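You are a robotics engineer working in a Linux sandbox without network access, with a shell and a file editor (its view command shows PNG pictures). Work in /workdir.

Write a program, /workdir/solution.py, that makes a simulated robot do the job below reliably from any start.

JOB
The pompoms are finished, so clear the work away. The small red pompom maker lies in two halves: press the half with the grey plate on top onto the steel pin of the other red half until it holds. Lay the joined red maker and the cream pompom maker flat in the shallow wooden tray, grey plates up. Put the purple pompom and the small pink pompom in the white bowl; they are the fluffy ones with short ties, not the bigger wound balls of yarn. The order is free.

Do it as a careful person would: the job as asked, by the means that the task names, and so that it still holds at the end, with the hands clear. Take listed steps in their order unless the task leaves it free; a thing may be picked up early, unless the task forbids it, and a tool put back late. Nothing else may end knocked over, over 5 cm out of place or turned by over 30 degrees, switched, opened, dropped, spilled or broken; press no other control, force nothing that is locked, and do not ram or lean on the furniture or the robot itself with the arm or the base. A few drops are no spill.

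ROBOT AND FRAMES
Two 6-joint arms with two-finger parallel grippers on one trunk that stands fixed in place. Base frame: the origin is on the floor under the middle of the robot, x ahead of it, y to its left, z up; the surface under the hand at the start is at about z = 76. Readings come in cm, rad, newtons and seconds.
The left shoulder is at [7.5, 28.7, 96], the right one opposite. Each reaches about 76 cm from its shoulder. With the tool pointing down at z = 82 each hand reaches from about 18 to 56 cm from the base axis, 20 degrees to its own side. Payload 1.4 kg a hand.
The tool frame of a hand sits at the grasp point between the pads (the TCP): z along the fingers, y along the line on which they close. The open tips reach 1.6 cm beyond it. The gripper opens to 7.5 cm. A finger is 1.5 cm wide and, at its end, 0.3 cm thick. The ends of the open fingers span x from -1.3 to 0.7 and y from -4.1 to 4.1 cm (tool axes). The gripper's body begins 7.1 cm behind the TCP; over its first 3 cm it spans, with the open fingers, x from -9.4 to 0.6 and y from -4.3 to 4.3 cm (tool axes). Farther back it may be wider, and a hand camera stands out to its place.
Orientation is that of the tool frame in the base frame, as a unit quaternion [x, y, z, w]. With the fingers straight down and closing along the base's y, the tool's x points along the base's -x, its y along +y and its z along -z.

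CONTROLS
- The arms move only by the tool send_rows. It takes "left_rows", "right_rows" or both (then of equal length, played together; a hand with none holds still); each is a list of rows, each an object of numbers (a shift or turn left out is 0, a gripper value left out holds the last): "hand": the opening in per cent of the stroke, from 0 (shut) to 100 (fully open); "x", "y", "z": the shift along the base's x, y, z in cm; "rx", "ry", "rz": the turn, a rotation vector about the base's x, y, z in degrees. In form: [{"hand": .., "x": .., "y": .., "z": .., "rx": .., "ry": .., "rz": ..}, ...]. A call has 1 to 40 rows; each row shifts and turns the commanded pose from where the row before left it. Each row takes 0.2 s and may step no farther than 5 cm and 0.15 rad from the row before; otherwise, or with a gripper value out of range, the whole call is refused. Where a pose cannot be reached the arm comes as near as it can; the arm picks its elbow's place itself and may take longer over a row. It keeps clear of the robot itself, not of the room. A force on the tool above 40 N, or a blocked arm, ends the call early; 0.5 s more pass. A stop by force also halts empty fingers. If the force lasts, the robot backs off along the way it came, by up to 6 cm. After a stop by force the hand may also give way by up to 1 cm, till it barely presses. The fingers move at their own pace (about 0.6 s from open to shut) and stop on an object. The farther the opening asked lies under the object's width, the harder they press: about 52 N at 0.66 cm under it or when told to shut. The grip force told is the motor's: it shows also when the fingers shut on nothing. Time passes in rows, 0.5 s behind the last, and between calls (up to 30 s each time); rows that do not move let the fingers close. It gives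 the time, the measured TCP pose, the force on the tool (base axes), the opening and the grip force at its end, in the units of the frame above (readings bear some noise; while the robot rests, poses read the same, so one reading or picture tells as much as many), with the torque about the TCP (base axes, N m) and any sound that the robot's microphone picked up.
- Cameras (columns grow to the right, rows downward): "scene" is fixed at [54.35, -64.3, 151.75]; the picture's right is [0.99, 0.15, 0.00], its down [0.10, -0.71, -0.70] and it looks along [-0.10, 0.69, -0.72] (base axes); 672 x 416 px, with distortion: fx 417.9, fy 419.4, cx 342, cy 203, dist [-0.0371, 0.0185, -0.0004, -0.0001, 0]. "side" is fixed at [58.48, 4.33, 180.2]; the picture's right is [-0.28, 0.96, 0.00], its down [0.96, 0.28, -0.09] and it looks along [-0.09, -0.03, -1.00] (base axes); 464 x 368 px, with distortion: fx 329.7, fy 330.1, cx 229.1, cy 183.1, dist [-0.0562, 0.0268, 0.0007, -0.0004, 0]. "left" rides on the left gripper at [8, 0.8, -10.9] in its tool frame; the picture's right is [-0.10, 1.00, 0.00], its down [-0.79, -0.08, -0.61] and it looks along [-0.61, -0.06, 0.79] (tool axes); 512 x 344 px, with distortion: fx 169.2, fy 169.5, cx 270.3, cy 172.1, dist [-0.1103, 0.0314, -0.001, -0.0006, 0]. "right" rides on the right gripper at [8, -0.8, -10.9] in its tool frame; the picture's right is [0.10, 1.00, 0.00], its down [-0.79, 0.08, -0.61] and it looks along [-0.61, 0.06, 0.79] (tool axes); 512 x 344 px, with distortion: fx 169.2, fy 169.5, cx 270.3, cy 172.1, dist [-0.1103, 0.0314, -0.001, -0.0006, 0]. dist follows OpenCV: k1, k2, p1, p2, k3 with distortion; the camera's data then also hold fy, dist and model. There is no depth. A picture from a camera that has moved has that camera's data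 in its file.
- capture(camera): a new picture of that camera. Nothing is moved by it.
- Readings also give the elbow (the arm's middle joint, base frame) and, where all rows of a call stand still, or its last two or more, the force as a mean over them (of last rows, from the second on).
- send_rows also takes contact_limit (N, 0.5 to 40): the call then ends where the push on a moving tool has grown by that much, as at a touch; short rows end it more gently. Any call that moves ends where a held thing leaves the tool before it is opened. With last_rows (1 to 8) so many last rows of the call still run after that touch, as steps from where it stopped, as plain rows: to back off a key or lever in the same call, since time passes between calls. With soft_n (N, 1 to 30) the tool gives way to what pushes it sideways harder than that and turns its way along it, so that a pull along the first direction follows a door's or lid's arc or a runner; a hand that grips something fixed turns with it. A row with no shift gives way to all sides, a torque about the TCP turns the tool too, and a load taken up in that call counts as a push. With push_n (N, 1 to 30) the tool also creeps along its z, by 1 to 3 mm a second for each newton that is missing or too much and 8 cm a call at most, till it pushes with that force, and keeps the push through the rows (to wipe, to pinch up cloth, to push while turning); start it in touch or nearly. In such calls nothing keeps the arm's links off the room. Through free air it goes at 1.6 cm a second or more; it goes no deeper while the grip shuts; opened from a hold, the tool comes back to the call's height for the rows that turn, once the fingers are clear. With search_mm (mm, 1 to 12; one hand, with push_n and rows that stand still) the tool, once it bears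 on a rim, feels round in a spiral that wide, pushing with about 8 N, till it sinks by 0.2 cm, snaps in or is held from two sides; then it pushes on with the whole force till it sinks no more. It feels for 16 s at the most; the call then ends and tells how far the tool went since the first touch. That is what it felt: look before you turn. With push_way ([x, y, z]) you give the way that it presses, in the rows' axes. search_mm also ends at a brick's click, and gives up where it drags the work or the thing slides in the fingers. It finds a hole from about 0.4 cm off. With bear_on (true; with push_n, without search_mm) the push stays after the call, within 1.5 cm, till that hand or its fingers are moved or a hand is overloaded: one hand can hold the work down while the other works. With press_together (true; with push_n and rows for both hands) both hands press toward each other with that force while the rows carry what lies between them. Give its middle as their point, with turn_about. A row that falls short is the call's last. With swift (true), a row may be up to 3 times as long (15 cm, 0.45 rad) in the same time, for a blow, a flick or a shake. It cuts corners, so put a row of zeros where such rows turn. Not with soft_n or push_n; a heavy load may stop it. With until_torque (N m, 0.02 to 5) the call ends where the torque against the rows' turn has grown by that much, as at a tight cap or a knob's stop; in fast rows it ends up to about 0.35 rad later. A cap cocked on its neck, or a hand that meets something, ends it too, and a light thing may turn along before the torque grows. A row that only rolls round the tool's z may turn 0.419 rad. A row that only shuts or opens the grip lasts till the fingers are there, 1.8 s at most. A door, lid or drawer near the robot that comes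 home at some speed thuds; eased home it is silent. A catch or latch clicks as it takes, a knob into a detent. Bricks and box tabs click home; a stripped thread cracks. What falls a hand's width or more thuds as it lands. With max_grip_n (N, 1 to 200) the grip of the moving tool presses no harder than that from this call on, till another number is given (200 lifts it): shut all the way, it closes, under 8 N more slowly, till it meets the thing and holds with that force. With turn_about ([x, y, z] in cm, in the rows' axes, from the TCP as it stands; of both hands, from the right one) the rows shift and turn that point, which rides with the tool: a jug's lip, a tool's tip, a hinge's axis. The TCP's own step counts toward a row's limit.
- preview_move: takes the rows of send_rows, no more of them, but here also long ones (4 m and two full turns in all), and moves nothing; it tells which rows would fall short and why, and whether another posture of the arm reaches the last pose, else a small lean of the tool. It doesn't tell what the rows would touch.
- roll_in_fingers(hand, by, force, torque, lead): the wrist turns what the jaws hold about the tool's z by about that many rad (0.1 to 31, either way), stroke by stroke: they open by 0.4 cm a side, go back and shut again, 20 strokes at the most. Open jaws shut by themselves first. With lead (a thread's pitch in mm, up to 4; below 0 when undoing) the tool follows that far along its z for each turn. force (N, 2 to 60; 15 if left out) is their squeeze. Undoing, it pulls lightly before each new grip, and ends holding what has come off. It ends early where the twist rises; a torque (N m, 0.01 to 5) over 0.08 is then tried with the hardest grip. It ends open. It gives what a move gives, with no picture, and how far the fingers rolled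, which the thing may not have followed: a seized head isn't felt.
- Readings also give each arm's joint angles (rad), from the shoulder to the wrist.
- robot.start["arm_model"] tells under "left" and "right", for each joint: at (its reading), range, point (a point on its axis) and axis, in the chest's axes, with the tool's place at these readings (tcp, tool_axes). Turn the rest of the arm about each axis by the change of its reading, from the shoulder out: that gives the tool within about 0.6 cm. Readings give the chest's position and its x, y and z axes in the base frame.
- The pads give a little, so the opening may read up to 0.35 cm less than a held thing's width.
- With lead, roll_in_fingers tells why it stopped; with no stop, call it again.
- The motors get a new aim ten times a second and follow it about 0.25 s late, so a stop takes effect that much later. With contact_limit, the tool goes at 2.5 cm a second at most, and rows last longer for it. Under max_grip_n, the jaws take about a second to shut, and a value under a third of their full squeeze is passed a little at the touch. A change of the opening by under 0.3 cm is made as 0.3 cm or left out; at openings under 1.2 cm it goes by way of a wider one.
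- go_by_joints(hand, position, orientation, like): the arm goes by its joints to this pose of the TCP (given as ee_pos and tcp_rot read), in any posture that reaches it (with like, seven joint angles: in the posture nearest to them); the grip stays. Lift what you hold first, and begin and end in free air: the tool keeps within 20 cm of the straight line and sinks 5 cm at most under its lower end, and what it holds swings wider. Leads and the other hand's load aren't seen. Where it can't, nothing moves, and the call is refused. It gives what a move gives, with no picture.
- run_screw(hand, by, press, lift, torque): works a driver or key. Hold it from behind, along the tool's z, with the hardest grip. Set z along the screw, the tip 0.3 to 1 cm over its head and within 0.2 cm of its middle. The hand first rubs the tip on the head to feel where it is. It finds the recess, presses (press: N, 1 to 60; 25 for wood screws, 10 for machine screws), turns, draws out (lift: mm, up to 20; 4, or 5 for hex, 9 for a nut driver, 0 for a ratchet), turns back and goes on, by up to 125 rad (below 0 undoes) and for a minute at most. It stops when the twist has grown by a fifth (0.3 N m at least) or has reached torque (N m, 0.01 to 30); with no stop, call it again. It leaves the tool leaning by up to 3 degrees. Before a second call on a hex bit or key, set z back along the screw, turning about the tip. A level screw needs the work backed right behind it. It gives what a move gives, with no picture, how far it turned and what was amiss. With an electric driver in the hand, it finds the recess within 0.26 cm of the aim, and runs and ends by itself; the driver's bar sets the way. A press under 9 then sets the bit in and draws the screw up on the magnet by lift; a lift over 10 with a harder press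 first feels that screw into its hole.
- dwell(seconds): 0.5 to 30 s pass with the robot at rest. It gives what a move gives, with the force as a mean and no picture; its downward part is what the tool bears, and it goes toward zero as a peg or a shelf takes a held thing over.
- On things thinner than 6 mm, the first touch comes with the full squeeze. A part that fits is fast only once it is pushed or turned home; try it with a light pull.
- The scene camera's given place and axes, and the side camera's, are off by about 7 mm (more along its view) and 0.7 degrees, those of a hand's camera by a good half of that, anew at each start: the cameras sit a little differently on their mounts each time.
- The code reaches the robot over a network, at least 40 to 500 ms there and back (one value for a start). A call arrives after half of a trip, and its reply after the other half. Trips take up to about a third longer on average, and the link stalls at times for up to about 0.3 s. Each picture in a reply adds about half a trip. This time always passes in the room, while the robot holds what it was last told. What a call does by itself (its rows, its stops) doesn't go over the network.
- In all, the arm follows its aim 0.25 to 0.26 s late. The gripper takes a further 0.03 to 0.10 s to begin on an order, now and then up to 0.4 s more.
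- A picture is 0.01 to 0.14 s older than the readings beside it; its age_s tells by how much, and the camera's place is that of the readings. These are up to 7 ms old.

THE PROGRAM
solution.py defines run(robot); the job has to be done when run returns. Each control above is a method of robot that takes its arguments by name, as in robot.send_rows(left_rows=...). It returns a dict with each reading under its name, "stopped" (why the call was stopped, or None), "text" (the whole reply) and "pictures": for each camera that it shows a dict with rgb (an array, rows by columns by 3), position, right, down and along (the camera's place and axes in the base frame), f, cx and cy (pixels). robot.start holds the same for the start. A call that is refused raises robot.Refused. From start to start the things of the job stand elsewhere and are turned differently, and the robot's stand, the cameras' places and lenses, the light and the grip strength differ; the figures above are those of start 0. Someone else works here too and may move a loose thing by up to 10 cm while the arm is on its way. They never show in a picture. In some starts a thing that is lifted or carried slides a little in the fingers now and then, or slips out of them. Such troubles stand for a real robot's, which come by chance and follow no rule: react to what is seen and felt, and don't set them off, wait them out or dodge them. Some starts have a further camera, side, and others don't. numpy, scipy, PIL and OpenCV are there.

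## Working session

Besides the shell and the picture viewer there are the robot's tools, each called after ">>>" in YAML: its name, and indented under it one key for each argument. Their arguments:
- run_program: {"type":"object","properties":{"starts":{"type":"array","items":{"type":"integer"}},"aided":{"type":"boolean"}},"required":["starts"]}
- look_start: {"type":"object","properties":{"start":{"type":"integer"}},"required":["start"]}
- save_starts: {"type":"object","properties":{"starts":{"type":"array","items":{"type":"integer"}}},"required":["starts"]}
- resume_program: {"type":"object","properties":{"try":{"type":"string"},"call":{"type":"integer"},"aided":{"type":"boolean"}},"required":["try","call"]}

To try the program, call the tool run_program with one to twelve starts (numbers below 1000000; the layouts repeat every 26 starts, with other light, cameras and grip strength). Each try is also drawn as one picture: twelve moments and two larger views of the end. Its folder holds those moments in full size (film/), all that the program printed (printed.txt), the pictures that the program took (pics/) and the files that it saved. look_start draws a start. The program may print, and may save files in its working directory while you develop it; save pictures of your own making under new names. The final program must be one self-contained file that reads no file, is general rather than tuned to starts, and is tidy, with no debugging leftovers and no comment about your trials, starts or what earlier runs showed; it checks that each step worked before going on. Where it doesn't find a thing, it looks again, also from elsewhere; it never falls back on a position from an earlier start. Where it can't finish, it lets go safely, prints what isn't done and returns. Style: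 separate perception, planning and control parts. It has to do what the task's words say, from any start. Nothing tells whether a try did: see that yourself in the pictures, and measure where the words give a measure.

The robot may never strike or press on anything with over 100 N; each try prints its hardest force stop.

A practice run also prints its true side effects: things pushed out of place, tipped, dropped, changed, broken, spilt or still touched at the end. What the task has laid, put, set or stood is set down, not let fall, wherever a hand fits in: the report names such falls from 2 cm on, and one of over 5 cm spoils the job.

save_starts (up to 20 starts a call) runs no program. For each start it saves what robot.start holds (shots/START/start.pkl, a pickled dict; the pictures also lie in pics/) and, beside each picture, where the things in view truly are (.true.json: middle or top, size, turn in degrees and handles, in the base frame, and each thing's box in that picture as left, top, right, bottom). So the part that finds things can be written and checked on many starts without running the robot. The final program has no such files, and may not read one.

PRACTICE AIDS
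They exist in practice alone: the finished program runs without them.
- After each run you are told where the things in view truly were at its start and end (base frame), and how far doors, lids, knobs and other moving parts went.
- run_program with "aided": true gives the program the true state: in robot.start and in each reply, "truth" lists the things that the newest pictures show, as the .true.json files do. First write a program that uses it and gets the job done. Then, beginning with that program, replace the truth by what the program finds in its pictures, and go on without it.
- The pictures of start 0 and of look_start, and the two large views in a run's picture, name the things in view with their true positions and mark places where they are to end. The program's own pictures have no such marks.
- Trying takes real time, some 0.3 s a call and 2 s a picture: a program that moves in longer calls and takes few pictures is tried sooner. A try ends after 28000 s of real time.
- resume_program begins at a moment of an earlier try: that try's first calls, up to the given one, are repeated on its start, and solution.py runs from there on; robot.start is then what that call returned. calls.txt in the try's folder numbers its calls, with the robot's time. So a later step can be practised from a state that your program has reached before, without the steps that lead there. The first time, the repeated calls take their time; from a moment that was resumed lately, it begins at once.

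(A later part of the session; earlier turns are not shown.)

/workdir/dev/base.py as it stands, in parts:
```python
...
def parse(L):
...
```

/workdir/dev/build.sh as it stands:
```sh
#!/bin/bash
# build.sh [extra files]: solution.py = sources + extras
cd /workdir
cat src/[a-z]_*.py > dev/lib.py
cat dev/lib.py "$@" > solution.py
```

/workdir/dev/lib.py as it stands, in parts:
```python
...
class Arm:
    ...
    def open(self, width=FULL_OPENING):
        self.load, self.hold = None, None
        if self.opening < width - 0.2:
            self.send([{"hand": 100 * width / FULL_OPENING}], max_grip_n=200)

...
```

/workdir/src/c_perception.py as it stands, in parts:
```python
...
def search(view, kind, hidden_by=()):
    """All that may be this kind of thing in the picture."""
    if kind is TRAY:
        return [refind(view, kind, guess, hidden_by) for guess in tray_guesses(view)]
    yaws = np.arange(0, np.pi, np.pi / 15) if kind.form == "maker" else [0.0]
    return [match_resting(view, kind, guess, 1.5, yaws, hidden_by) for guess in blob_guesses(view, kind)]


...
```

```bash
        radii = np.repeat(np.minimum(max(distance, 28.0), [90.0, 66.0, 60.0, 54.0, 48.0, 40.0]), len(LEANS))
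        tools = [reach.pose(radius, bearing, TABLE_Z + 15, lean) for radius, lean in zip(radii, itertools.cycle(LEANS))]
        costs = posture_costs(reach, tools, FULL_OPENING, world) + 0.15 * (distance - radii) + 0.01 * distance
        options.append((costs.min(), side, tools[costs.argmin()]))
    return min(options, key=lambda option: option[0])[1:]


''')
sub(D,'''    apart = np.abs(np.subtract.outer(np.arange(len(path)), np.arange(len(path))))
    lifts = (lifts - np.maximum(apart - 2, 0)).max(axis=1)
    raised = [pose.shifted(lift * UP) for pose, lift in zip(path, lifts)]
    return raised[:1] + raised + raised[-1:] + [goal]''','''    steps_apart = np.abs(np.subtract.outer(np.arange(len(path)), np.arange(len(path))))
    lifts = (lifts - np.maximum(steps_apart - 2, 0)).max(axis=1)
    raised = [pose.shifted(lift * UP) for pose, lift in zip(path, lifts)]
    return [pose.shifted(reach.sag(pose.pos) * UP) for pose in raised[:1] + raised + raised[-1:] + [goal]]''')
sub(D,'''    def pose(self, radius''','''    def sag(self, point):
        """About how far the hand stays under its aim out there."""
        return 0.05 * max(self.distance(point) - 35.0, 0.0)

    def pose(self, radius''')
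sub(D,'''LEANS = np.radians(''','''LOOKOUTS = [np.array([x, y, TABLE_Z]) for y in (-26.0, 0.0, 26.0) for x in (36.0, 56.0)]
LEANS = np.radians(''')
EOF
python3 /tmp/p1.py
cat > ../src/e_control.py <<'EOF'


# ========================================================================================================= control

class Setback(Exception):
    """A step has not worked out, so the job has to look again and try anew."""


def steps_between(start, goal, stride):
    shift, turn = goal.pos - start.pos, rotation_vector(goal.rot @ start.rot.T)
    count = 1 + int(max(length(shift) / stride, length(turn) / 0.13))
    return [start.turned(rotation(turn * step / count)).shifted(shift * step / count) for step in range(1, count + 1)]


def row_between(start, goal):
    step = np.r_[goal.pos - start.pos, np.degrees(rotation_vector(goal.rot @ start.rot.T))]
    return dict(zip(("x", "y", "z", "rx", "ry", "rz"), step.tolist()))


class Arm:
    """One arm. Its joints are soft, so it is steered by its readings; its camera shows how far these are tilted.

    The aim is the commanded pose as the robot has it. Pose and command are turned by the skew that the camera shows.
    """

    def __init__(self, robot, side):
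        self.robot, self.side = robot, side
        self.reach = Reach(robot.start, side)
        self.reading = robot.start
        self.skew = np.eye(3)
        self.aim = self.pose
        picture = robot.start["pictures"].get(side) or self.picture()
        self.mount = find_mount(picture, self.pose, self.opening)
        self.wood = View(picture, self.pose @ self.mount, self.pose, self.opening).wood
        self.rest = self.reach.pose(24.0, 0.75 * np.sign(self.reach.base[1]), TABLE_Z + 22, 0.3)
        self.load, self.hold = None, None

    @property
    def pose(self):
        rot = Rotation.from_quat(self.reading[f"{self.side}_tcp_rot"]).as_matrix()
        return Pose(self.skew @ rot, np.array(self.reading[f"{self.side}_ee_pos"], float))

    @property
    def command(self):
        return self.aim.turned(self.skew)

    @property
    def lag(self):
        return self.pose.pos - self.aim.pos

    @property
    def opening(self):
        return self.reading[f"{self.side}_grip_width"]

    @property
    def force(self):
        return np.array(self.reading[f"{self.side}_contact_force"], float)

    @property
    def load_pose(self):
        return self.pose @ self.hold.inverse()

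    @property
    def forward(self):
        """The level direction in which the camera looks."""
        return np.cross(self.pose.rot[:, 1], UP)

    def picture(self):
        return self.robot.capture(camera=self.side)["pictures"][self.side]

    def look(self):
        return View(self.picture(), self.pose @ self.mount, self.pose, self.opening, self.wood)

    def level(self, turn):
        """Take the tool to be turned so much from where it was thought to be."""
        self.skew = turn @ self.skew

    def send(self, rows, **options):
        try:
            self.reading = self.robot.send_rows(**{f"{self.side}_rows": rows}, **options)
        except self.robot.Refused as refusal:
            raise Setback(f"a move of the {self.side} arm was refused: {refusal}") from refusal
        if self.reading["stopped"]:
            self.aim = self.pose.turned(self.skew.T)
            raise Setback(f"the {self.side} arm was stopped: {self.reading['stopped']}")

    def follow(self, poses, stride):
        aims = [self.aim]
        for pose in poses:
            aims += steps_between(aims[-1], pose.turned(self.skew.T), stride)
        for first in range(0, len(aims) - 1, 40):
            part = aims[first:first + 41]
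            self.send([row_between(*pair) for pair in zip(part, part[1:])])
            self.aim = part[-1]

    def nudge(self, shift, turn=(0.0, 0.0, 0.0)):
        self.follow([self.command.turned(rotation(turn)).shifted(shift)], stride=1.2)

    def relax(self):
        """Bring the command to where the hand is, so that it no longer presses on anything."""
        self.follow([self.pose], stride=1.2)

    def miss(self, target):
        return target.pos - self.pose.pos, rotation_vector(target.rot @ self.pose.rot.T)

    def approach(self, target, tolerance=0.25, leeway=0.35):
        """Go to a pose close by in short steps, till the readings agree with it sideways and, by the leeway, in height."""
        for _ in range(9 + int(length(target.pos - self.pose.pos))):
            shift, turn = self.miss(target)
            shift[2] *= abs(shift[2]) > leeway
            if length(shift) < tolerance and length(turn) < 0.02:
                break
            self.nudge(shift * min(0.85, 2.0 / length(shift)), 0.8 * turn)
            if not -4.5 < self.lag[2] < 2.3 or length(self.lag[:2]) > 3.0:
                self.relax()
                raise Setback(f"the {self.side} arm does not follow")

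    def rise(self, height):
        goal = self.pose.pos[2] + height
        for _ in range(3):
            if self.pose.pos[2] < goal - 0.3 and self.lag[2] > -3.0:
                self.nudge((goal - self.pose.pos[2] + max(self.lag[2] + 0.6, 0.0)) * UP)

    def lower(self, target, step=0.3):
        """Sink to the target in short steps that hold the course; tell whether something bore the hand before that."""
        for _ in range(20 + int(2 * length(target.pos - self.pose.pos) / step)):
            shift, turn = self.miss(target)
            if shift[2] > -0.05:
                return False
            if self.lag[2] > 1.6:
                break
            steering = 0.5 * (self.lag[2] < 0.9)
            down = np.clip(-shift[2], 0.15, step) + 0.4 * max(-self.lag[2], 0.0)
            self.nudge(np.r_[steering * shift[:2].clip(-0.4, 0.4), -down], steering * turn)
        return True

    def press_down(self, most):
        """Press harder step by step, on the spot, till something snaps or the force is reached; then ease off."""
        spot, snapped = self.pose, False
        with suppress(Setback):
            while not snapped and length(self.force) < most and self.lag[2] < 12:
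                shift, turn = self.miss(spot)
                self.nudge(np.r_[0.7 * shift[:2], -0.5], 0.7 * turn)
                snapped = "snap" in self.reading["text"]
        self.relax()
        return snapped

    def travel(self, goal, world):
        """Swing over to the goal, clear of all things; with a load no higher than that takes."""
        self.skew = np.eye(3)
        points = hand_points(self.opening)
        if self.load:
            points = np.vstack([points, self.hold.inverse()(body_points(self.load))])
        route = plan_route(self.reach, self.pose, goal, points, without(world, self.load), 2.3 if self.load else 4.0)
        self.follow(route, stride=2.2 if self.load else 4.0)

    def park(self, world):
        if apart(self.pose, self.rest) > 4:
            self.travel(self.rest, world)

    def open(self, width=FULL_OPENING):
        self.load, self.hold = None, None
        if self.opening < width - 0.2:
            self.send([{"hand": 100 * width / FULL_OPENING}], max_grip_n=200)

    def shut(self, force):
        self.send([{"hand": 0}, {"x": 0.0}, {"x": 0.0}], max_grip_n=force)
EOF
cat > ../src/f_job.py <<'EOF'


# ========================================================================================================= the job

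MAKER_GRIP, POMPOM_GRIP, PRESS = 40.0, 8.0, 34.0
EMPTY_OPENING = 0.3
MOST_SETBACKS = 7


def is_near(pose, other):
    return length(pose.pos - other.pos) < 3.0 and length(rotation_vector(pose.rot @ other.rot.T)) < 0.3


class Job:
    def __init__(self, robot):
        self.robot = robot
        self.arms = {side: Arm(robot, side) for side in SIDES}
        self.reaches = {side: arm.reach for side, arm in self.arms.items()}
        self.cameras = [name for name in ("scene", "side") if name in robot.start["pictures"]]
        self.scene = Scene([reach.base for reach in self.reaches.values()])
        self.world = self.scene.world
        self.setbacks = Counter()

    def use(self, side):
        """The arm of this side, with the other one out of its way."""
        for other in SIDES:
            if other != side:
                self.arms[other].park(self.world)
        return self.arms.get(side)

    # ---- looking

    def survey(self, needed):
        """Look over the table with the arms out of the way, and seek with the hands what is needed and does not show."""
        self.use(None)
        missing = self.scene.survey({name: self.robot.capture(camera=name)["pictures"][name] for name in self.cameras})
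        for kind in needed:
            if kind in missing:
                self.seek(kind)

    def visit(self, place):
        side, tool = plan_look(self.reaches, self.world, place)
        arm = self.use(side)
        arm.travel(tool, self.world)
        return arm

    def seek(self, kind):
        """Look for a thing in its home, where it last was, and then all over the table."""
        if kind in HOMES and self.check(kind):
            return
        for place in ([self.world[kind].pos] if kind in self.world else []) + LOOKOUTS:
            if self.scene.discover(self.visit(place).look(), kind):
                return
        if kind is not PIN_HALF:
            raise Setback(f"the {kind.name} is not to be seen")
        self.scene.place(PIN_HALF, self.world[PLATE_HALF])

    def watch(self, arm):
        """A picture from the hand, in which any load is checked, and the parts of it that the load hides."""
        view, kind = arm.look(), arm.load
        if not kind:
            return view, ()
        hold = find_hold(view, kind, arm.hold) if kind.form == "maker" else arm.hold
        if hold is None or arm.opening < EMPTY_OPENING:
            raise Setback(f"the {kind.name} is not in the hand")
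        arm.hold = hold
        return view, cover(view, kind, arm.load_pose)

    def inspect(self, arm, kind):
        """Find the thing from close by, level the hand by it, and correct the places of its neighbours."""
        view, hidden = self.watch(arm)
        sighting = self.scene.sight(view, kind, hidden)
        if sighting is None:
            self.scene.doubt(kind)
            raise Setback(f"the {kind.name} is not where it was seen")
        self.scene.correct(kind, sighting.pose)
        if kind.form != "pompom":
            view.level(sighting.turn)
            arm.level(sighting.turn)
        self.scene.sight_neighbours(view, (kind, arm.load), hidden)
        return view

    def check(self, *kinds):
        """Look down into the home of these things, and tell whether they all lie there as they should."""
        home = HOMES[kinds[0]]
        view = self.inspect(self.visit(self.world[home].pos), home)
        for kind in kinds:
            self.scene.take_stock(view, kind)
        return all(kind in self.scene.stowed for kind in kinds)

    # ---- taking and putting

    def hover_over(self, errand):
        """Bring a hand over the thing, planning anew after each close look till it is where the plan wants it."""
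        kind, arm = errand.kind, None
        for _ in range(5):
            transfer = errand.plan(self.reaches, self.world, arm and arm.pose.shifted(-HOVER * UP))
            if transfer.side is None:
                break
            hover = (self.world[kind] @ transfer.hold).shifted(HOVER * UP)
            if arm is self.arms[transfer.side] and is_near(arm.pose, hover):
                return arm, transfer.hold
            arm = self.use(transfer.side)
            arm.open()
            arm.travel(hover, self.world)
            self.inspect(arm, kind)
        raise Setback(f"there is no good way to take the {kind.name}")

    def take(self, errand):
        kind = errand.kind
        arm, hold = self.hover_over(errand)
        for height in (kind.height + 0.7, 1.4) if kind.form == "maker" else (kind.radius + 2.0, 2.0):
            expected = self.world[kind]
            arm.approach((expected @ hold).shifted(height * UP), leeway=0.5)
            self.inspect(arm, kind)
            if apart(self.world[kind], expected) > 1.8 or abs(wrap(self.world[kind].yaw - expected.yaw)) > 0.3:
                raise Setback(f"the {kind.name} has moved")
        grasp = self.world[kind] @ hold
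        arm.approach(grasp.shifted((arm.pose.pos[2] - grasp.pos[2]) * UP), tolerance=0.2)
        if arm.lower(grasp):
            arm.relax()
        arm.shut(MAKER_GRIP if kind.form == "maker" else POMPOM_GRIP)
        if arm.opening < EMPTY_OPENING or kind.form == "maker" and abs(arm.opening - 2 * kind.radius) > 0.6:
            raise Setback(f"the fingers have missed the {kind.name}")
        arm.load, arm.hold = kind, self.world[kind].inverse() @ arm.pose
        arm.rise(2.3)
        view, _ = self.watch(arm)
        if not shows_colour(view, kind, arm.load_pose):
            raise Setback(f"the {kind.name} has not come along")
        return arm

    def carry(self, arm, errand):
        """Bring the load over its berth, planning anew after each close look, and give the placement."""
        for visit in range(5):
            berths = errand.berths(self.world)
            placement = plan_placement(arm.reach, self.world, arm.load, arm.hold, berths, arm.pose if visit else None)
            if placement.tool is None:
                break
            top = self.world[berths.host](berths.host.height * UP)[2] if berths.host else TABLE_Z
            hover = placement.tool.shifted((top + 1.8 - placement.berth.pos[2]) * UP)
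            if berths.host is PIN_HALF:
                hover = hover.shifted(3.5 * np.cross(hover.rot[:, 1], UP))
            if visit and is_near(arm.pose, hover):
                return placement
            arm.travel(hover, self.world)
            if berths.host:
                self.inspect(arm, berths.host)
            else:
                self.watch(arm)
        raise Setback(f"there is no good way to put the {arm.load.name} down")

    def let_go(self, arm):
        kind, pose = arm.load, arm.load_pose
        self.scene.place(kind, Pose.flat(*(pose(kind.middle) - kind.middle), pose.yaw))
        arm.relax()
        arm.open(loose_opening(kind))
        arm.rise(HOVER)
        arm.open()

    def put(self, arm, errand):
        """Set the load down in its berth. A maker is lowered till it is borne, and not left on anything higher."""
        for _ in range(3):
            berth = self.carry(arm, errand)
            tool, hold = berth.tool, arm.hold
            above = tool.shifted((arm.pose.pos[2] - tool.pos[2]) * UP)
            arm.approach(above, tolerance=0.35)
            arm.lower(tool.shifted(1.5 * UP), step=0.8)
            if errand.kind.form == "maker":
                self.watch(arm)
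                tool = tool @ hold.inverse() @ arm.hold
            arm.lower(tool.shifted(-1.5 * (errand.kind.form == "maker") * UP))
            if errand.taker or arm.pose.pos[2] < tool.pos[2] + (1.2 if errand.kind.form == "maker" else 2.5):
                return self.let_go(arm)
            arm.rise(above.pos[2] - arm.pose.pos[2])
        raise Setback(f"something is in the way of the {errand.kind.name}")

    # ---- joining

    def measure_join(self, arm):
        """Where the held half is in the frame of the pin half beneath it; None if that does not show there."""
        view, _ = self.watch(arm)
        match = find_beneath(view, self.world[PIN_HALF], arm.load_pose)
        if match.score < 0.45:
            return None
        self.world[PIN_HALF] = match.pose
        return match.pose.inverse() @ arm.load_pose

    def over_pin(self, arm, height):
        """The tool pose that has the held half in line with the pin half, so high above it."""
        pin = self.world[PIN_HALF]
        yaw = np.pi * round(wrap(arm.load_pose.yaw - pin.yaw) / np.pi)
        return pin @ Pose.flat(0, 0, height, yaw) @ arm.hold

    def thread(self, arm):
        """Lower the held half on to the pin, and tell whether the pin has gone in."""
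        arm.approach(self.over_pin(arm, PIN_TOP + 1.5), tolerance=0.2, leeway=0.5)
        arm.lower(self.over_pin(arm, PIN_TOP + 0.4))
        for _ in range(5):
            place = self.measure_join(arm)
            if place is None:
                return False
            if length(place.pos[:2]) < 0.12:
                break
            arm.approach(self.over_pin(arm, PIN_TOP + 0.4), tolerance=0.08, leeway=0.3)
        arm.lower(self.over_pin(arm, JOINED_LIFT - 1.5), step=0.2)
        return (self.world[PIN_HALF].inverse() @ arm.load_pose).pos[2] < JOINED_LIFT + 0.2

    def holds_on(self, arm):
        """Move the lifted half aside, and tell whether the pin half has come along."""
        arm.approach(arm.pose.shifted(3.5 * arm.forward), tolerance=0.5, leeway=0.6)
        view, _ = self.watch(arm)
        return hangs_on(view, self.world[PIN_HALF], arm.load_pose)

    def join(self, arm, errand):
        """Press the held half on to the pin half till they stay together when lifted."""
        for attempts_left in range(4, -1, -1):
            if apart(arm.load_pose, self.world[PIN_HALF]) < 3.0 and self.holds_on(arm):
                break
            if not attempts_left:
                raise Setback("the halves will not join")
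            self.carry(arm, errand)
            if self.thread(arm):
                arm.press_down(PRESS)
            arm.rise(2.5)
        arm.load, arm.hold = RED_MAKER, Pose.flat(0, 0, JOINED_LIFT) @ arm.hold
        self.scene.merge_halves(arm.load_pose)

    # ---- the whole

    def advance(self, kind):
        """Take one thing a step on: to its goal, or to where that can be reached from."""
        self.survey([TRAY, PLATE_HALF, PIN_HALF] if kind is PLATE_HALF else [HOMES[kind], kind])
        if kind in self.scene.stowed or self.scene.seems_home(kind) and self.check(kind):
            return
        errand = choose_errand(self.reaches, self.world, kind, self.scene.bareness)
        if errand is None:
            self.scene.doubt(kind)
            raise Setback(f"the {kind.name} is out of reach")
        arm = self.take(errand)
        if errand.kind is PLATE_HALF and not errand.taker:
            self.join(arm, errand)
            errand = choose_onward(self.reaches, arm.side, self.world, RED_MAKER, arm.hold, self.scene.bareness)
        self.put(arm, errand)
        if not errand.taker and not self.check(errand.kind):
            raise Setback(f"the {errand.kind.name} does not lie in the {HOMES[errand.kind].name}")

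    def recover(self, arm):
        """Set down what the hand still holds, and lift it clear."""
        with suppress(Setback):
            if arm.load:
                self.watch(arm)
                self.put(arm, Errand(arm.load, arm.reach, self.scene.bareness))
        with suppress(Setback):
            if arm.load and arm.opening > EMPTY_OPENING:
                arm.lower(arm.pose.shifted((TABLE_Z - 1.0 - arm.load_pose.pos[2]) * UP), step=0.6)
            if arm.load:
                self.let_go(arm)
        with suppress(Setback):
            arm.relax()
            if arm.pose.pos[2] < TABLE_Z + HOVER:
                arm.open(min(FULL_OPENING, arm.opening + 2.0))
                arm.rise(HOVER)
            arm.open()

    def attempt(self, step, *arguments):
        try:
            step(*arguments)
        except Setback as setback:
            print(f"Looking again: {setback}.")
            for arm in self.arms.values():
                self.recover(arm)

    def review(self):
        """Look whether all that was put away still lies there."""
        self.survey([])
        for home in (TRAY, BOWL):
            if self.scene.contents(home):
                self.check(*self.scene.contents(home))

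    def open_tasks(self):
        return [kind for kind in self.scene.loose if kind is not PIN_HALF and self.setbacks[kind] < MOST_SETBACKS]

    def work(self):
        while self.open_tasks():
            kind = self.open_tasks()[0]
            self.setbacks[kind] += 1
            self.attempt(self.advance, kind)
            if not self.open_tasks():
                self.attempt(self.review)
        self.attempt(self.use, None)

    def report(self):
        for kind in self.scene.loose:
            if kind is PLATE_HALF:
                print("Not done: the red halves are not joined and not in the tray.")
            elif kind in HOMES:
                print(f"Not done: the {kind.name} is not in the {HOMES[kind].name}.")
        if not self.scene.loose:
            print("Done: both makers lie in the tray and both pompoms in the bowl.")


def run(robot):
    job = Job(robot)
    job.work()
    job.report()
EOF
cat > /tmp/p2.py <<'EOF'
from ed import *
sub('src/d_planning.py','def plan_look(','''def choose_onward(reaches, side, world, kind, hold, bareness):
    """For a thing already held: straight to its home, or to the table in reach of the arm nearest to that."""
    direct = Errand(kind)
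    if plan_placement(reaches[side], world, kind, hold, direct.berths(world)).cost < 2 * DETOUR_COST:
        return direct
    return Errand(kind, min(reaches.values(), key=lambda reach: reach.distance(world[HOMES[kind]].pos)), bareness)


def plan_look(''')
EOF
python3 /tmp/p2.py
cat > trace.py <<'EOF'


# ---------------------------------------------------------------- dev tracing
import pickle, time, traceback, sys
np.set_printoptions(precision=2, suppress=True, linewidth=200)
LOG = []; TRUTH = {}; CALLS = [0]; TRACE = open('trace.txt', 'w')
def say(*a): print(*a, file=TRACE, flush=True)
def _truth(r):
    for t in r.get('truth') or []:
        n = t['name']; k = None
        if n == 'pompom maker' and t['size'][0] < 8: k = 'pin'
        elif n == 'pompom maker half' and t['size'][0] < 8: k = 'half'
        elif n == 'pompom maker half' and t['size'][0] < 10.5: k = 'cream'
        elif n == 'wooden tray' and 'centre' in t: k = 'tray'
        elif n == 'bowl': k = 'bowl'
        elif n == 'pompom':
            c = np.array(t['corners']); k = 'purple' if np.linalg.norm(c[0] - c[2]) > 5.4 else 'pink'
        if k: TRUTH[k] = t
KEY = {PIN_HALF: 'pin', PLATE_HALF: 'half', RED_MAKER: 'pin', CREAM_MAKER: 'cream', TRAY: 'tray', BOWL: 'bowl', PURPLE_POMPOM: 'purple', PINK_POMPOM: 'pink'}
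SHORT = {**KEY, RED_MAKER: 'red'}
def _tp(kind):
    t = TRUTH.get(KEY[kind])
    return np.array(t.get('centre', t.get('top'))) if t else None
def _te(kind, pose):
    t = _tp(kind)
    return '' if t is None else f'err {(pose.pos - t)[:2].round(1)}'
class Spy:
    def __init__(s, robot): s.r = robot; s.start = robot.start; s.Refused = robot.Refused
    def capture(s, camera):
        r = s.r.capture(camera=camera); CALLS[0] += 1; TRUTH.clear() if camera != 'side' else None; _truth(r)
        LOG.append(dict(call=CALLS[0], camera=camera, picture=r['pictures'][camera], truth=dict(TRUTH))); return r
    def send_rows(s, **kw):
        r = s.r.send_rows(**kw); CALLS[0] += 1
        extra = [l for l in r['text'].split('\n') if l and not l.startswith(('left_', 'right_', 'chest', 'time_s', 'left joints', 'right joints', 'truth', 'stops so far'))]
        if extra: say(f'   #{CALLS[0]} TEXT', [e[:260] for e in extra])
        return r
    def __getattr__(s, n): return getattr(s.r, n)
def _wrap(owner, name, after):
    f = getattr(owner, name) if isinstance(owner, type) else owner[name]
    def g(*a, **k):
        out = f(*a, **k); after(out, *a, **k); return out
    setattr(owner, name, g) if isinstance(owner, type) else owner.__setitem__(name, g)
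MOVES = open('moves.txt', 'w')
def _sent(arm, what):
    r = arm.reading; s = arm.side
    print(CALLS[0], s[0], what, 'pos', arm.pose.pos, 'lag', arm.lag, np.degrees(rotation_vector(arm.pose.rot @ arm.command.rot.T)).round(1), 'F', r[s + '_contact_force'], 'w', arm.opening, r[s + '_grip_force'], 't', r['time_s'], file=MOVES, flush=True)
def _caller():
    f = sys._getframe(3); n = []
    while f and len(n) < 2:
        if f.f_code.co_name not in ('g', 'nudge', '<lambda>'): n.append(f.f_code.co_name)
        f = f.f_back
    return '<'.join(n)
_wrap(Arm, 'follow', lambda o, arm, p, stride: _sent(arm, _caller()))
_wrap(Arm, 'open', lambda o, arm, *a: _sent(arm, 'open'))
_wrap(Arm, 'look', lambda v, arm: LOG[-1].update(tool=(v.tool.rot, v.tool.pos), mount=(arm.mount.rot, arm.mount.pos), wood=arm.wood, opening=arm.opening, load=arm.load and SHORT[arm.load], hold=arm.hold and (arm.hold.rot, arm.hold.pos), world={SHORT[k]: (p.rot, p.pos) for k, p in JOB[0].world.items()}))
G = globals(); JOB = []
def _at(): return f'   #{CALLS[0]} p{len(LOG)-1}'
def _near(o, v, kind, e, *a):
    if sys._getframe(3).f_code.co_name == 'sight_neighbours' and (o is None or o.score < 0.55): return
    say(_at(), 'nb ' if sys._getframe(3).f_code.co_name == 'sight_neighbours' else 'see', SHORT[kind], 'NONE' if o is None else f'{o.score:.2f} {o.pose.pos} d {(o.pose.pos - e.pos).round(1)} tilt {np.degrees(rotation_vector(o.turn))[:2].round(1)} {_te(kind, o.pose)}')
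_wrap(G, 'find_near', _near)
def _hold(o, v, kind, h):
    if o is None or length(o.pos - h.pos) > 0.01: say(_at(), 'hold', SHORT[kind], 'NONE' if o is None else f'{o.inverse().pos} d {o.inverse().pos - h.inverse().pos} turn {np.degrees(rotation_vector(o.rot.T @ h.rot)).round(1)}')
_wrap(G, 'find_hold', _hold)
def _beneath(m, v, pin, plate):
    rel = m.pose.inverse() @ plate; t = (_tp(PLATE_HALF) - _tp(PIN_HALF)) if 'pin' in TRUTH and 'half' in TRUTH else None
    say(_at(), f'beneath {m.score:.2f} rel {m.pose.rot @ rel.pos} tilt {np.degrees(rel.tilt):.1f} toolz {v.tool.pos[2]:.2f} true {t}')
_wrap(G, 'find_beneath', _beneath)
def _hangs(o, view, pin, plate):
    joined = plate @ Pose.flat(0, 0, -JOINED_LIFT)
    say(_at(), 'hangs', o, 'side %.2f' % share_at(view, view.project(joined(circle(RED_SIZE.ring, 1.2, count=72))), "red", cover(view, PLATE_HALF, plate), unseen=-1), 'table %.2f' % share_at(view, view.project(pin(lathe([(1.2, 1.5), (1.6, 1.5), (2.0, 1.5)]))), "red", cover(view, RED_MAKER, joined), unseen=-1), 'true', (_tp(PLATE_HALF) - _tp(PIN_HALF)) if 'pin' in TRUTH and 'half' in TRUTH else None)
_wrap(G, 'hangs_on', _hangs)
_wrap(G, 'find_in_bowl', lambda o, v, kind, b: say(_at(), 'inbowl', SHORT[kind], o and f'{(o.pos - b.pos).round(1)} {_te(kind, o)}'))
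_wrap(Scene, 'survey', lambda o, sc, pics: say(f'#{CALLS[0]} p{len(LOG)-1} SURVEY', ' '.join(f'{SHORT[k]}:' + ('MISSING' if k in o else f'{sc.world[k].pos[:2].round(1)}' + ('' if _tp(k) is None else f'e{length((sc.world[k].pos - _tp(k))[:2]):.1f}')) for k in [TRAY, BOWL] + sc.loose), {n: sc.camera_error(n)[:2].round(1).tolist() for n in pics}))
_wrap(Scene, 'discover', lambda o, sc, v, kind: say(_at(), 'discover', SHORT[kind], o and sc.world[kind].pos))
_wrap(G, 'choose_errand', lambda o, r, w, kind, b: say('ERRAND', SHORT[kind], o and (SHORT[o.kind], 'relay' if o.taker else 'direct')))
_wrap(G, 'choose_onward', lambda o, *a: say('ONWARD', 'relay' if o.taker else 'direct'))
_wrap(Job, 'hover_over', lambda o, job, e: say(f'   #{CALLS[0]} grasp', o[0].side, f'lean {np.degrees(np.arccos(-o[1].rot[2, 2])):.0f} az {np.degrees(heading((job.world[e.kind] @ o[1]).rot[:, 1])) - 90:.0f}'))
_wrap(Job, 'carry', lambda o, job, arm, e: say(f'   #{CALLS[0]} place {o.berth.pos} cost {o.cost:.1f} lean {np.degrees(np.arccos(-o.tool.rot[2, 2])):.0f}'))
_wrap(Job, 'thread', lambda o, job, arm: say(f'   #{CALLS[0]} threaded {o} {(job.world[PIN_HALF].inverse() @ arm.load_pose).pos}'))
_wrap(Job, 'check', lambda o, job, *k: say(f'   #{CALLS[0]} CHECK', [SHORT[x] for x in k], o))
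_wrap(Arm, 'shut', lambda o, arm, f: say(f'   #{CALLS[0]} shut w {arm.opening} F {arm.reading[arm.side + "_grip_force"]}'))
_wrap(Arm, 'lower', lambda o, arm, t, **k: say(f'   #{CALLS[0]} lowered, borne {o} off {arm.pose.pos - t.pos} lag {arm.lag[2]:.1f}'))
_wrap(Arm, 'press_down', lambda o, arm, f: say(f'   #{CALLS[0]} pressed snap={o} z {arm.pose.pos[2]}'))
_wrap(Job, '__init__', lambda o, job, r: JOB.append(job))
_si = Setback.__init__
def _setback(self, *a): _si(self, *a); say(f'   #{CALLS[0]} SETBACK', *a)
Setback.__init__ = _setback
_run = run
def run(robot):
    t0 = time.process_time()
    try: _run(Spy(robot))
    except Exception: traceback.print_exc(file=sys.stdout)
    finally: pickle.dump(LOG, open('log.pkl', 'wb')); print('calls', CALLS[0], 'pictures', len(LOG), 'time', max(a.reading['time_s'] for a in JOB[0].arms.values()) if JOB else 0, 'cpu %.0f' % (time.process_time() - t0))
EOF
python3 - <<'EOF'
from ed import *
sub('dev/show.py',"def viewof(e): return View(e['picture'],Pose(*e['tool']),Pose(*e['mount']),e['opening'],e.get('wood')) if 'tool' in e else View(e['picture'])","def viewof(e): return View(e['picture'],Pose(*e['tool'])@Pose(*e['mount']),Pose(*e['tool']),e['opening'],e.get('wood')) if 'tool' in e else View(e['picture'],camera_pose(e['picture']))")
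sub('dev/t3.py',"v=View(st['pictures'][cam])","v=View(st['pictures'][cam],camera_pose(st['pictures'][cam]))")
EOF
./build.sh dev/trace.py && python3 -c "import lib" && python3 -m pyflakes lib.py 2>&1 | head; df -h /workdir | tail -1; du -sh ../runs
```

```text
python3.13: No module named pyflakes
/dev/vda        252G  1.9G   80G   3% /
272M	../runsTraceback (most recent call last):
  File "/tmp/p1.py", line 1, in <module>
    from ed import *
ModuleNotFoundError: No module named 'ed'
Traceback (most recent call last):
  File "/tmp/p2.py", line 1, in <module>
    from ed import *
ModuleNotFoundError: No module named 'ed'
```

```bash
cd /workdir/dev && grep -c "class Scene" ../src/c_perception.py; python3 - < /tmp/p1.py && python3 - < /tmp/p2.py && ./build.sh dev/trace.py && python3 -c "import lib" && grep -c "class Scene" lib.py && grep -c "def choose_onward" lib.py && wc -l lib.py
cat > names.py <<'EOF'
"""crude check for undefined global names and unused top-level names in lib.py"""
import ast,builtins,symtable,sys,re
src=open('/workdir/dev/lib.py').read(); top=symtable.symtable(src,'lib','exec')
defined={s.get_name() for s in top.get_symbols() if s.is_assigned() or s.is_imported() or s.is_namespace()}
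used=set()
def walk(t):
    for s in t.get_symbols():
        if s.is_referenced() and (s.is_global() or t is top): used.add(s.get_name())
    for c in t.get_children(): walk(c)
walk(top)
print('undefined',sorted(n for n in used-defined if not hasattr(builtins,n)))
print('unused',sorted(defined-used-{'run'}))
meths=[n.name for c in ast.parse(src).body if isinstance(c,ast.ClassDef) for n in c.body if isinstance(n,ast.FunctionDef)]
print('unused methods',[m for m in meths if not m.startswith('__') and not re.search(r'\.'+m+r'\b',src)])
print('long lines',[i+1 for i,l in enumerate(src.split('\n')) if len(l)>120])
EOF
python3 names.py
```

```text
0
1
1
1757 lib.py
undefined []
unused []
unused methods []
long lines [532, 1392, 1486]
```

>>> run_program:
  starts: [3]
  aided: true

```text
start 3: the program ran to its end; ended at 564 s after 354 calls; force stops 1, the hardest at 40 N; side effects: maker tray was pushed out of place; picture: runs/010_start3/film.png
truly, at the start (base frame, cm): pompom maker middle [43.0, -10.3, 76.8], turned 144.0 degrees; wooden tray top [32.8, 19.9, 76.3], turned -49.0 degrees; pompom middle [65.9, -10.2, 78.6]; bowl top [68.4, -27.8, 76.8], turned 179.0 degrees; pompom middle [53.3, 10.0, 78.0]; wooden tray middle [32.8, 19.9, 77.5], turned -49.0 degrees; pompom maker half middle [41.0, -22.0, 76.8], turned -90.0 degrees; red second lower arch middle [42.9, -11.1, 77.1], turned to 0.0 degrees (shut 0.0, open 180.0); red first upper arch middle [40.3, -22.4, 76.5], turned to 0.0 degrees (shut 0.0, open 180.0); red first lower arch middle [43.1, -9.6, 77.1], turned to 0.0 degrees (shut 0.0, open 180.0); red second upper arch middle [41.7, -21.7, 76.5], turned to 0.0 degrees (shut 0.0, open 180.0); cream first upper arch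 middle [55.9, -4.3, 78.1], turned to 0.0 degrees (shut 0.0, open 180.0); pompom maker half middle [57.0, -4.0, 78.5], turned -90.0 degrees; cream first lower arch middle [55.9, -4.3, 77.2], turned to 0.0 degrees (shut 0.0, open 180.0); cream second upper arch middle [58.1, -3.7, 78.1], turned to 0.0 degrees (shut 0.0, open 180.0); cream second lower arch middle [58.1, -3.7, 77.2], turned to 0.0 degrees (shut 0.0, open 180.0)
truly, at the end (base frame, cm): pompom maker middle [21.0, 37.4, 77.2], turned 57.0 degrees; wooden tray top [22.9, 32.1, 76.3], turned -68.0 degrees; pompom maker middle [26.0, 26.0, 77.2], turned -168.0 degrees; pompom middle [68.8, -28.1, 79.6]; bowl top [68.2, -27.9, 76.8], turned -177.0 degrees; pompom middle [63.9, -28.0, 80.6]; pompom maker half middle [21.0, 37.4, 78.9], turned -127.0 degrees; red second upper arch middle [21.8, 37.3, 78.6], turned to 0.0 degrees (shut 0.0, open 180.0); red first upper arch middle [20.3, 37.6, 78.6], turned to 0.0 degrees (shut 0.0, open 180.0); red first lower arch middle [21.8, 37.4, 77.5], turned to 0.0 degrees (shut 0.0, open 180.0); wooden tray middle [22.9, 32.1, 77.5], turned -68.0 degrees; cream first upper arch middle [25.4, 27.0, 78.5], turned to 0.0 degrees (shut 0.0, open 180.0); pompom maker half middle [26.0, 26.0, 78.9], turned -168.0 degrees; cream first lower arch middle [25.4, 27.0, 77.6], turned to 0.0 degrees (shut 0.0, open 180.0); cream second upper arch middle [26.5, 25.0, 78.5], turned to 0.0 degrees (shut 0.0, open 180.0); cream second lower arch middle [26.5, 25.0, 77.6], turned to 0.0 degrees (shut 0.0, open 180.0)
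truly, parts that move: red second lower arch turns from 0 (shut) to 180 (open) degrees: 0 at the start, 0 to 0 on the way, 0 at the end; red first upper arch turns from 0 (shut) to 180 (open) degrees: 0 at the start, 0 to 0 on the way, 0 at the end; red first lower arch turns from 0 (shut) to 180 (open) degrees: 0 at the start, 0 to 0 on the way, 0 at the end; red second upper arch turns from 0 (shut) to 180 (open) degrees: 0 at the start, 0 to 0 on the way, 0 at the end; cream first upper arch turns from 0 (shut) to 180 (open) degrees: 0 at the start, 0 to 0 on the way, 0 at the end; cream first lower arch turns from 0 (shut) to 180 (open) degrees: 0 at the start, 0 to 0 on the way, 0 at the end; cream second upper arch turns from 0 (shut) to 180 (open) degrees: 0 at the start, 0 to 0 on the way, 0 at the end; cream second lower arch turns from 0 (shut) to 180 (open) degrees: 0 at the start, 0 to 0 on the way, 0 at the end
Looking again: the white bowl is not where it was seen.
Looking again: the right arm was stopped: stopped in row 10 (right hand): the force on the tool passed its limit at 40 N (the readings are from after the stop); the commanded pose is now the measured one.
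Done: both makers lie in the tray and both pompoms in the bowl.
calls 354 pictures 64 time 563.5 cpu 44
```

```bash
cd /workdir && cut -c1-190 runs/010_start3/trace.txt
```

```text
#4 p1 SURVEY tray:[32.9 20.5]e0.6 bowl:[ 68.8 -27.2]e0.7 half:[ 40.8 -21.7]e0.4 pin:[ 42.8 -10. ]e0.4 cream:[56.9 -3.7] purple:[65.7 -9.9]e0.4 pink:[53.2 10.4]e0.4 {'scene': [0.0, 0.0], 'sid
ERRAND half ('half', 'direct')
   #6 p2 see half 0.85 [ 41.12 -22.24  76.08] d [ 0.4 -0.5  0.1] tilt [-3.3  0.9] err [ 0.1 -0.2]
   #6 p2 nb  pin 0.91 [ 42.98 -10.67  75.85] d [ 0.  -0.4 -0.1] tilt [0.  0.3] err [-0.  -0.4]
   #6 grasp right lean 0 az -89
   #10 p3 see half 0.90 [ 40.99 -22.22  75.87] d [-0.1  0.  -0.2] tilt [-0.6  1.9] err [-0.  -0.2]
   #12 p4 see half 0.86 [ 41.08 -22.16  75.83] d [ 0.1  0.1 -0. ] tilt [ 0.1 -1.3] err [ 0.1 -0.2]
   #22 lowered, borne False off [ 0.01 -0.   -0.01] lag 1.0
   #23 shut w 4.51 F 36.1
   #25 p5 hold half [-0.03  0.01  1.85] d [ 0.25 -0.03  0.1 ] turn [ 0.1  0.2 -0.2]
   #27 p6 see pin 0.87 [43.05 -9.66 76.24] d [-0.   0.8  1. ] tilt [2.  0.2] err [0.  0.6]
   #27 p6 nb  cream 0.67 [57.11 -3.4  76.08] d [-0.   0.8  0.1] tilt [-1.   0.4] err [0.1 0.6]
   #27 p6 nb  purple 0.82 [67.03 -9.24 75.94] d [ 1.1  0.9 -0.1] tilt [-0.  -0.1] err [1.1 1. ]
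   #27 place [43.05 -9.66 77.94] cost 0.5 lean 0
   #36 lowered, borne False off [-0.12 -0.08  0.  ] lag 0.4
   #37 p7 beneath 0.78 rel [-0.   -0.09  2.95] tilt 0.6 toolz 81.09 true [0.  0.1 3.4]
   #52 lowered, borne True off [0.11 0.28 1.07] lag 1.7
   #52 threaded True [-0.08  0.32  1.27]
   #58 TEXT ['heard: snap']
   #59 pressed snap=True z 79.38
   #63 p8 hold half [0.09 0.03 1.72] d [ 0.12  0.02 -0.12] turn [-0.6  4.8 -0.5]
   #63 p8 hangs True side 0.46 table 0.00 true [0.  0.  1.6]
ONWARD relay
   #65 p9 hold red [-0.19 -0.02  3.66] d [-0.42 -0.07  0.25] turn [ 1.9 -3.6  0. ]
   #65 place [30.  0. 76.] cost 0.9 lean 2
   #67 lowered, borne False off [-0.04  0.06 -0.11] lag -0.3
   #80 lowered, borne True off [0.16 0.28 1.32] lag 1.8
#87 p12 SURVEY tray:[33.1 20.5]e0.7 bowl:[ 68.8 -27.2]e0.7 red:[30.2  0.1]e0.4 cream:[57.1 -3.7] purple:[65.9 -9.9]e0.3 pink:[53.5 10.4]e0.4 {'scene': [0.0, 0.0], 'side': [0.2, 0.0]}
ERRAND red ('red', 'direct')
   #89 p13 see red 0.76 [29.66 -0.98 75.98] d [-0.5 -1.1 -0. ] tilt [ 3.1 -0.1] 
   #89 grasp left lean 0 az -49
   #93 p14 see red 0.72 [29.73 -1.22 76.01] d [ 0.1 -0.2  0. ] tilt [-0.3 -1.1] 
   #97 p15 see red 0.71 [29.76 -1.35 75.84] d [ 0.  -0.1 -0.2] tilt [ 0.1 -1.1] 
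   #106 lowered, borne False off [ 0.06 -0.07  0.05] lag 0.8
   #107 shut w 4.52 F 40.1
   #109 p16 hold red [-0.42 -0.14  2.03] d [-0.04  0.07  0.  ] turn [ 1.8 -1.  -0.4]
   #111 p17 see tray 0.64 [37.12 15.5  73.71] d [ 3.8 -3.2 -0.5] tilt [-1.6 -2.1] err [ 4.3 -4.4]
   #113 p18 see tray 0.62 [32.72 19.48 75.87] d [-4.4  4.   2.2] tilt [1.4 0. ] err [-0.1 -0.4]
   #115 p19 see tray 0.66 [32.47 19.93 75.59] d [-0.3  0.5 -0.3] tilt [3.2 0.9] err [-0.3  0. ]
   #115 place [28.37 24.32 75.89] cost 0.2 lean 2
   #122 lowered, borne False off [ 0.06 -0.05 -0.04] lag 0.2
   #133 lowered, borne True off [0.03 0.02 1.41] lag 1.7
   #139 p21 see tray 0.71 [32.63 19.49 75.97] d [ 0.2 -0.4  0.4] tilt [1.5 0.1] err [-0.2 -0.4]
   #139 p21 see red 0.84 [28.77 24.18 76.14] d [-0.  0.  0.] tilt [ 0.  -0.2] 
   #139 CHECK ['red'] True
#142 p23 SURVEY tray:[33.1 20. ]e0.3 bowl:[ 68.8 -27.2]e0.7 cream:[57.1 -4.2] purple:[ 65.9 -10.4]e0.2 pink:[53.4  9.8]e0.2 {'scene': [0.0, 0.0], 'side': [0.2, -0.5]}
ERRAND cream ('cream', 'direct')
   #144 p24 see cream 0.70 [57.06 -3.17 76.37] d [-0.   1.   0.4] tilt [0.3 0.6] err [0.1 0.8]
   #144 p24 nb  purple 0.92 [65.38 -9.53 76.84] d [-0.5  0.6  0.8] tilt [0.3 0.3] err [-0.5  0.7]
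   #144 p24 nb  pink 0.70 [53.33 10.72 76.36] d [-0.   0.3  0.4] tilt [-0.3 -0.1] err [0.  0.7]
   #144 grasp right lean 35 az 71
   #148 p25 see cream 0.74 [56.94 -3.16 76.3 ] d [-0.1  0.  -0.1] tilt [-0.5  0.6] err [-0.1  0.8]
   #151 p26 see cream 0.69 [56.99 -3.16 76.28] d [ 0.1  0.  -0. ] tilt [ 0.5 -0.2] err [-0.   0.8]
   #158 lowered, borne False off [0.1  0.06 0.01] lag 0.9
   #159 shut w 6.53 F 40.2
   #162 p27 hold cream [ 0.55 -0.07  1.83] d [-0.01 -0.19  0.03] turn [ 1.4 -0.2  0.2]
   #164 p28 hold cream [ 0.55 -0.06  1.89] d [-0.    0.01  0.06] turn [-0.7 -3.4 -0.7]
   #164 p28 see tray 0.79 [33.03 20.34 76.52] d [ 0.  -0.3  0.5] tilt [-3.4  1.4] err [0.2 0.4]
   #164 place [37.04 15.87 76.82] cost 1.1 lean 32
   #175 lowered, borne False off [0.06 0.05 0.05] lag 0.8
   #183 lowered, borne True off [0.21 0.26 1.95] lag 1.8
   #190 p30 see tray 0.71 [32.59 19.21 76.06] d [-0.4 -1.1 -0.5] tilt [0.8 0.3] err [-0.2 -0.7]
   #190 p30 see cream 0.52 [37.27 14.69 75.93] d [ 0.  -1.4 -1.3] tilt [0.4 0.7] err [-0.  -0.6]
   #190 CHECK ['cream'] True
#193 p32 SURVEY tray:[33.  20.6]e0.7 bowl:[ 68.8 -27.2]e0.7 purple:[65.9 -9.9]e0.3 pink:[53.4 10.4]e0.4 {'scene': [0.0, 0.0], 'side': [0.1, 0.0]}
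ERRAND purple ('purple', 'direct')
   #195 p33 see purple 0.96 [65.5  -9.88 77.18] d [-0.4 -0.   1.2] tilt [-1.3  1.4] err [-0.4  0.3]
   #195 grasp right lean 41 az 15
   #198 p34 see purple 0.96 [65.69 -9.62 76.97] d [ 0.2  0.3 -0.2] tilt [-0.4  0.6] err [-0.2  0.6]
   #201 p35 see purple 0.92 [65.91 -9.56 76.64] d [ 0.2  0.1 -0.3] tilt [ 1.  -1.5] err [0.  0.6]
   #201 p35 nb  bowl 0.72 [ 82.73 -34.3   76.33] d [14.  -7.1  0.3] tilt [-0.1  0.2] err [14.3 -6.5]
   #210 lowered, borne False off [0.05 0.06 0.02] lag 0.8
   #211 shut w 2.02 F 5.5
   #215 TEXT ['right hand out of reach, approached as far as the arm can: row 4 (row 4: the arm is stretched; short by 1.3 cm and 0.035 rad)']
   #216 p37 see bowl NONE
   #216 SETBACK the white bowl is not where it was seen
   #218 TEXT ["right hand out of reach, approached as far as the arm can: row 25 (row 25: the arm would meet the robot's body; short by 0.4 cm and 0.017 rad)"]
   #220 TEXT ["right hand out of reach, approached as far as the arm can: row 4 (row 4: the arm would meet the robot's body; short by 1.5 cm and 0.052 rad)"]
   #222 TEXT ["right hand out of reach, approached as far as the arm can: row 1 (row 1: the arm would meet the robot's body; short by 2.0 cm and 0.087 rad)"]
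   #224 TEXT ["right hand out of reach, approached as far as the arm can: row 1 (row 1: the arm would meet the robot's body; short by 2.0 cm and 0.105 rad)"]
   #226 TEXT ["right hand out of reach, approached as far as the arm can: row 1 (row 1: the arm would meet the robot's body; short by 2.1 cm and 0.122 rad)"]
   #227 SETBACK there is no good way to put the purple pompom down
   #228 TEXT ["right hand out of reach, approached as far as the arm can: row 1 (row 1: the arm would meet the robot's body; short by 0.9 cm and 0.0 rad)"]
   #229 TEXT ["right hand out of reach, approached as far as the arm can: row 1 (row 1: the arm would meet the robot's body; short by 0.6 cm and 0.0 rad)"]
   #230 TEXT ["right hand out of reach, approached as far as the arm can: row 1 (row 1: the arm would meet the robot's body; short by 0.6 cm and 0.0 rad)"]
   #231 TEXT ["right hand out of reach, approached as far as the arm can: row 1 (row 1: the arm would meet the robot's body; short by 0.6 cm and 0.0 rad)"]
   #231 lowered, borne True off [0.   0.01 2.67] lag 1.9
   #232 TEXT ["right hand out of reach, approached as far as the arm can: row 1 (row 1: the arm would meet the robot's body; short by 1.2 cm and 0.07 rad)"]
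   #234 TEXT ["right hand out of reach, approached as far as the arm can: row 1 (row 1: the arm would meet the robot's body; short by 1.1 cm and 0.0 rad)"]
   #236 TEXT ["right hand out of reach, approached as far as the arm can: row 1 (row 1: the arm would meet the robot's body; short by 1.1 cm and 0.0 rad)"]
   #237 TEXT ["right hand out of reach, approached as far as the arm can: row 1 (row 1: the arm would meet the robot's body; short by 1.1 cm and 0.0 rad)"]
   #239 TEXT ['stopped in row 10 (right hand): the force on the tool passed its limit at 40 N (the readings are from after the stop); the commanded pose is now the measured one']
   #239 SETBACK the right arm was stopped: stopped in row 10 (right hand): the force on the tool passed its limit at 40 N (the readings are from after the stop); the commanded pose is now th
#246 p45 SURVEY tray:[23.3 32.8]e0.8 bowl:[ 68.8 -27.2]e0.7 purple:[35.6  5.6]e0.4 pink:[53.4 10.4]e0.4 {'scene': [0.0, 0.0], 'side': [0.1, -0.0]}
ERRAND purple ('purple', 'direct')
   #248 p46 see purple 0.95 [35.13  6.22 77.15] d [-0.5  0.6  1.1] tilt [-0.6  0. ] err [-0.6  1. ]
   #248 grasp right lean 0 az -30
   #251 p47 see purple 0.96 [35.14  6.28 77.23] d [0.  0.1 0.1] tilt [-1.7 -1.7] err [-0.6  1.1]
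   #254 p48 see purple 0.96 [34.86  6.27 76.9 ] d [-0.3 -0.  -0.3] tilt [-1.3  1.3] err [-0.8  1.1]
   #268 lowered, borne False off [ 0.02  0.05 -0.07] lag 0.4
   #269 shut w 2.02 F 5.6
   #274 p50 see bowl 0.49 [ 67.77 -28.82  76.77] d [-1.  -1.6  0.8] tilt [-4.6  2. ] err [-0.6 -1. ]
   #274 place [ 68.97 -28.82  78.77] cost 8.5 lean 41
   #284 lowered, borne False off [0.06 0.   0.01] lag 0.8
   #289 lowered, borne False off [-0.03  0.01  0.01] lag 0.8
   #296 p51 see bowl 0.90 [ 68.54 -27.6   76.28] d [ 0.8  1.2 -0.5] tilt [0.4 1.6] err [0.3 0.3]
   #296 p51 inbowl purple [ 0.9 -0.3  1.5] err [0.9 0.4]
   #296 CHECK ['purple'] True
#299 p53 SURVEY tray:[23.3 32.8]e0.8 bowl:[ 68.  -28.1]e0.3 pink:[53.3 10.4]e0.4 {'scene': [-0.5, -0.8], 'side': [0.1, 0.0]}
ERRAND pink ('pink', 'direct')
   #301 p54 see pink 0.86 [52.86 10.13 77.28] d [-0.5 -0.2  1.3] tilt [-1.2  0.3] err [-0.4  0.1]
   #301 grasp right lean 41 az 45
   #305 p55 see pink 0.78 [52.84 10.45 76.96] d [-0.   0.3 -0.3] tilt [ 0.8 -0.5] err [-0.5  0.5]
   #308 p56 see pink 0.72 [52.8  10.66 76.73] d [-0.   0.2 -0.2] tilt [0.4 0.3] err [-0.5  0.7]
   #318 lowered, borne False off [ 0.08  0.17 -0.03] lag 0.9
   #319 shut w 0.99 F 7.5
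   #324 p58 see bowl 0.86 [ 68.56 -27.81  76.37] d [0.5 0.3 0.4] tilt [0.4 1.7] err [0.4 0.1]
   #324 place [ 65.36 -27.81  80.56] cost 9.5 lean 35
   #331 lowered, borne False off [ 0.11  0.   -0.03] lag 0.7
   #338 lowered, borne False off [ 0.34  0.16 -0.01] lag 1.1
   #345 p59 see bowl 0.90 [ 68.5  -27.87  76.32] d [-0.1 -0.1 -0.1] tilt [0.2 1.6] err [0.3 0. ]
   #345 p59 inbowl pink [0.1 0.1 1.5] err [4.7 0.2]
   #345 CHECK ['pink'] True
#348 p61 SURVEY tray:[23.2 32.8]e0.8 bowl:[ 68.5 -27.8]e0.3 {'scene': [0.0, -0.5], 'side': [0.1, -0.0]}
   #350 p62 see tray 0.73 [23.2  32.11 75.99] d [ 0.  -0.7 -0. ] tilt [2.1 0.5] err [0.3 0. ]
   #350 p62 see red 0.66 [21.14 37.12 75.97] d [-0.  -0.7 -0.2] tilt [-0.4 -0.1] err [ 0.1 -0.3]
   #350 p62 see cream 0.65 [26.37 25.9  76.01] d [ 0.2 -0.4  0.2] tilt [0.1 0.5] err [ 0.4 -0.1]
   #350 CHECK ['red', 'cream'] True
   #353 p63 see bowl 0.91 [ 68.49 -27.62  76.22] d [-0.   0.2  0.2] tilt [0.3 1.7] err [0.3 0.3]
   #353 p63 inbowl purple [ 2.  -0.3  1.5] err [1.7 0.2]
   #353 p63 inbowl pink [-0.4  0.2  1.5] err [4.2 0.6]
   #353 CHECK ['purple', 'pink'] True
```

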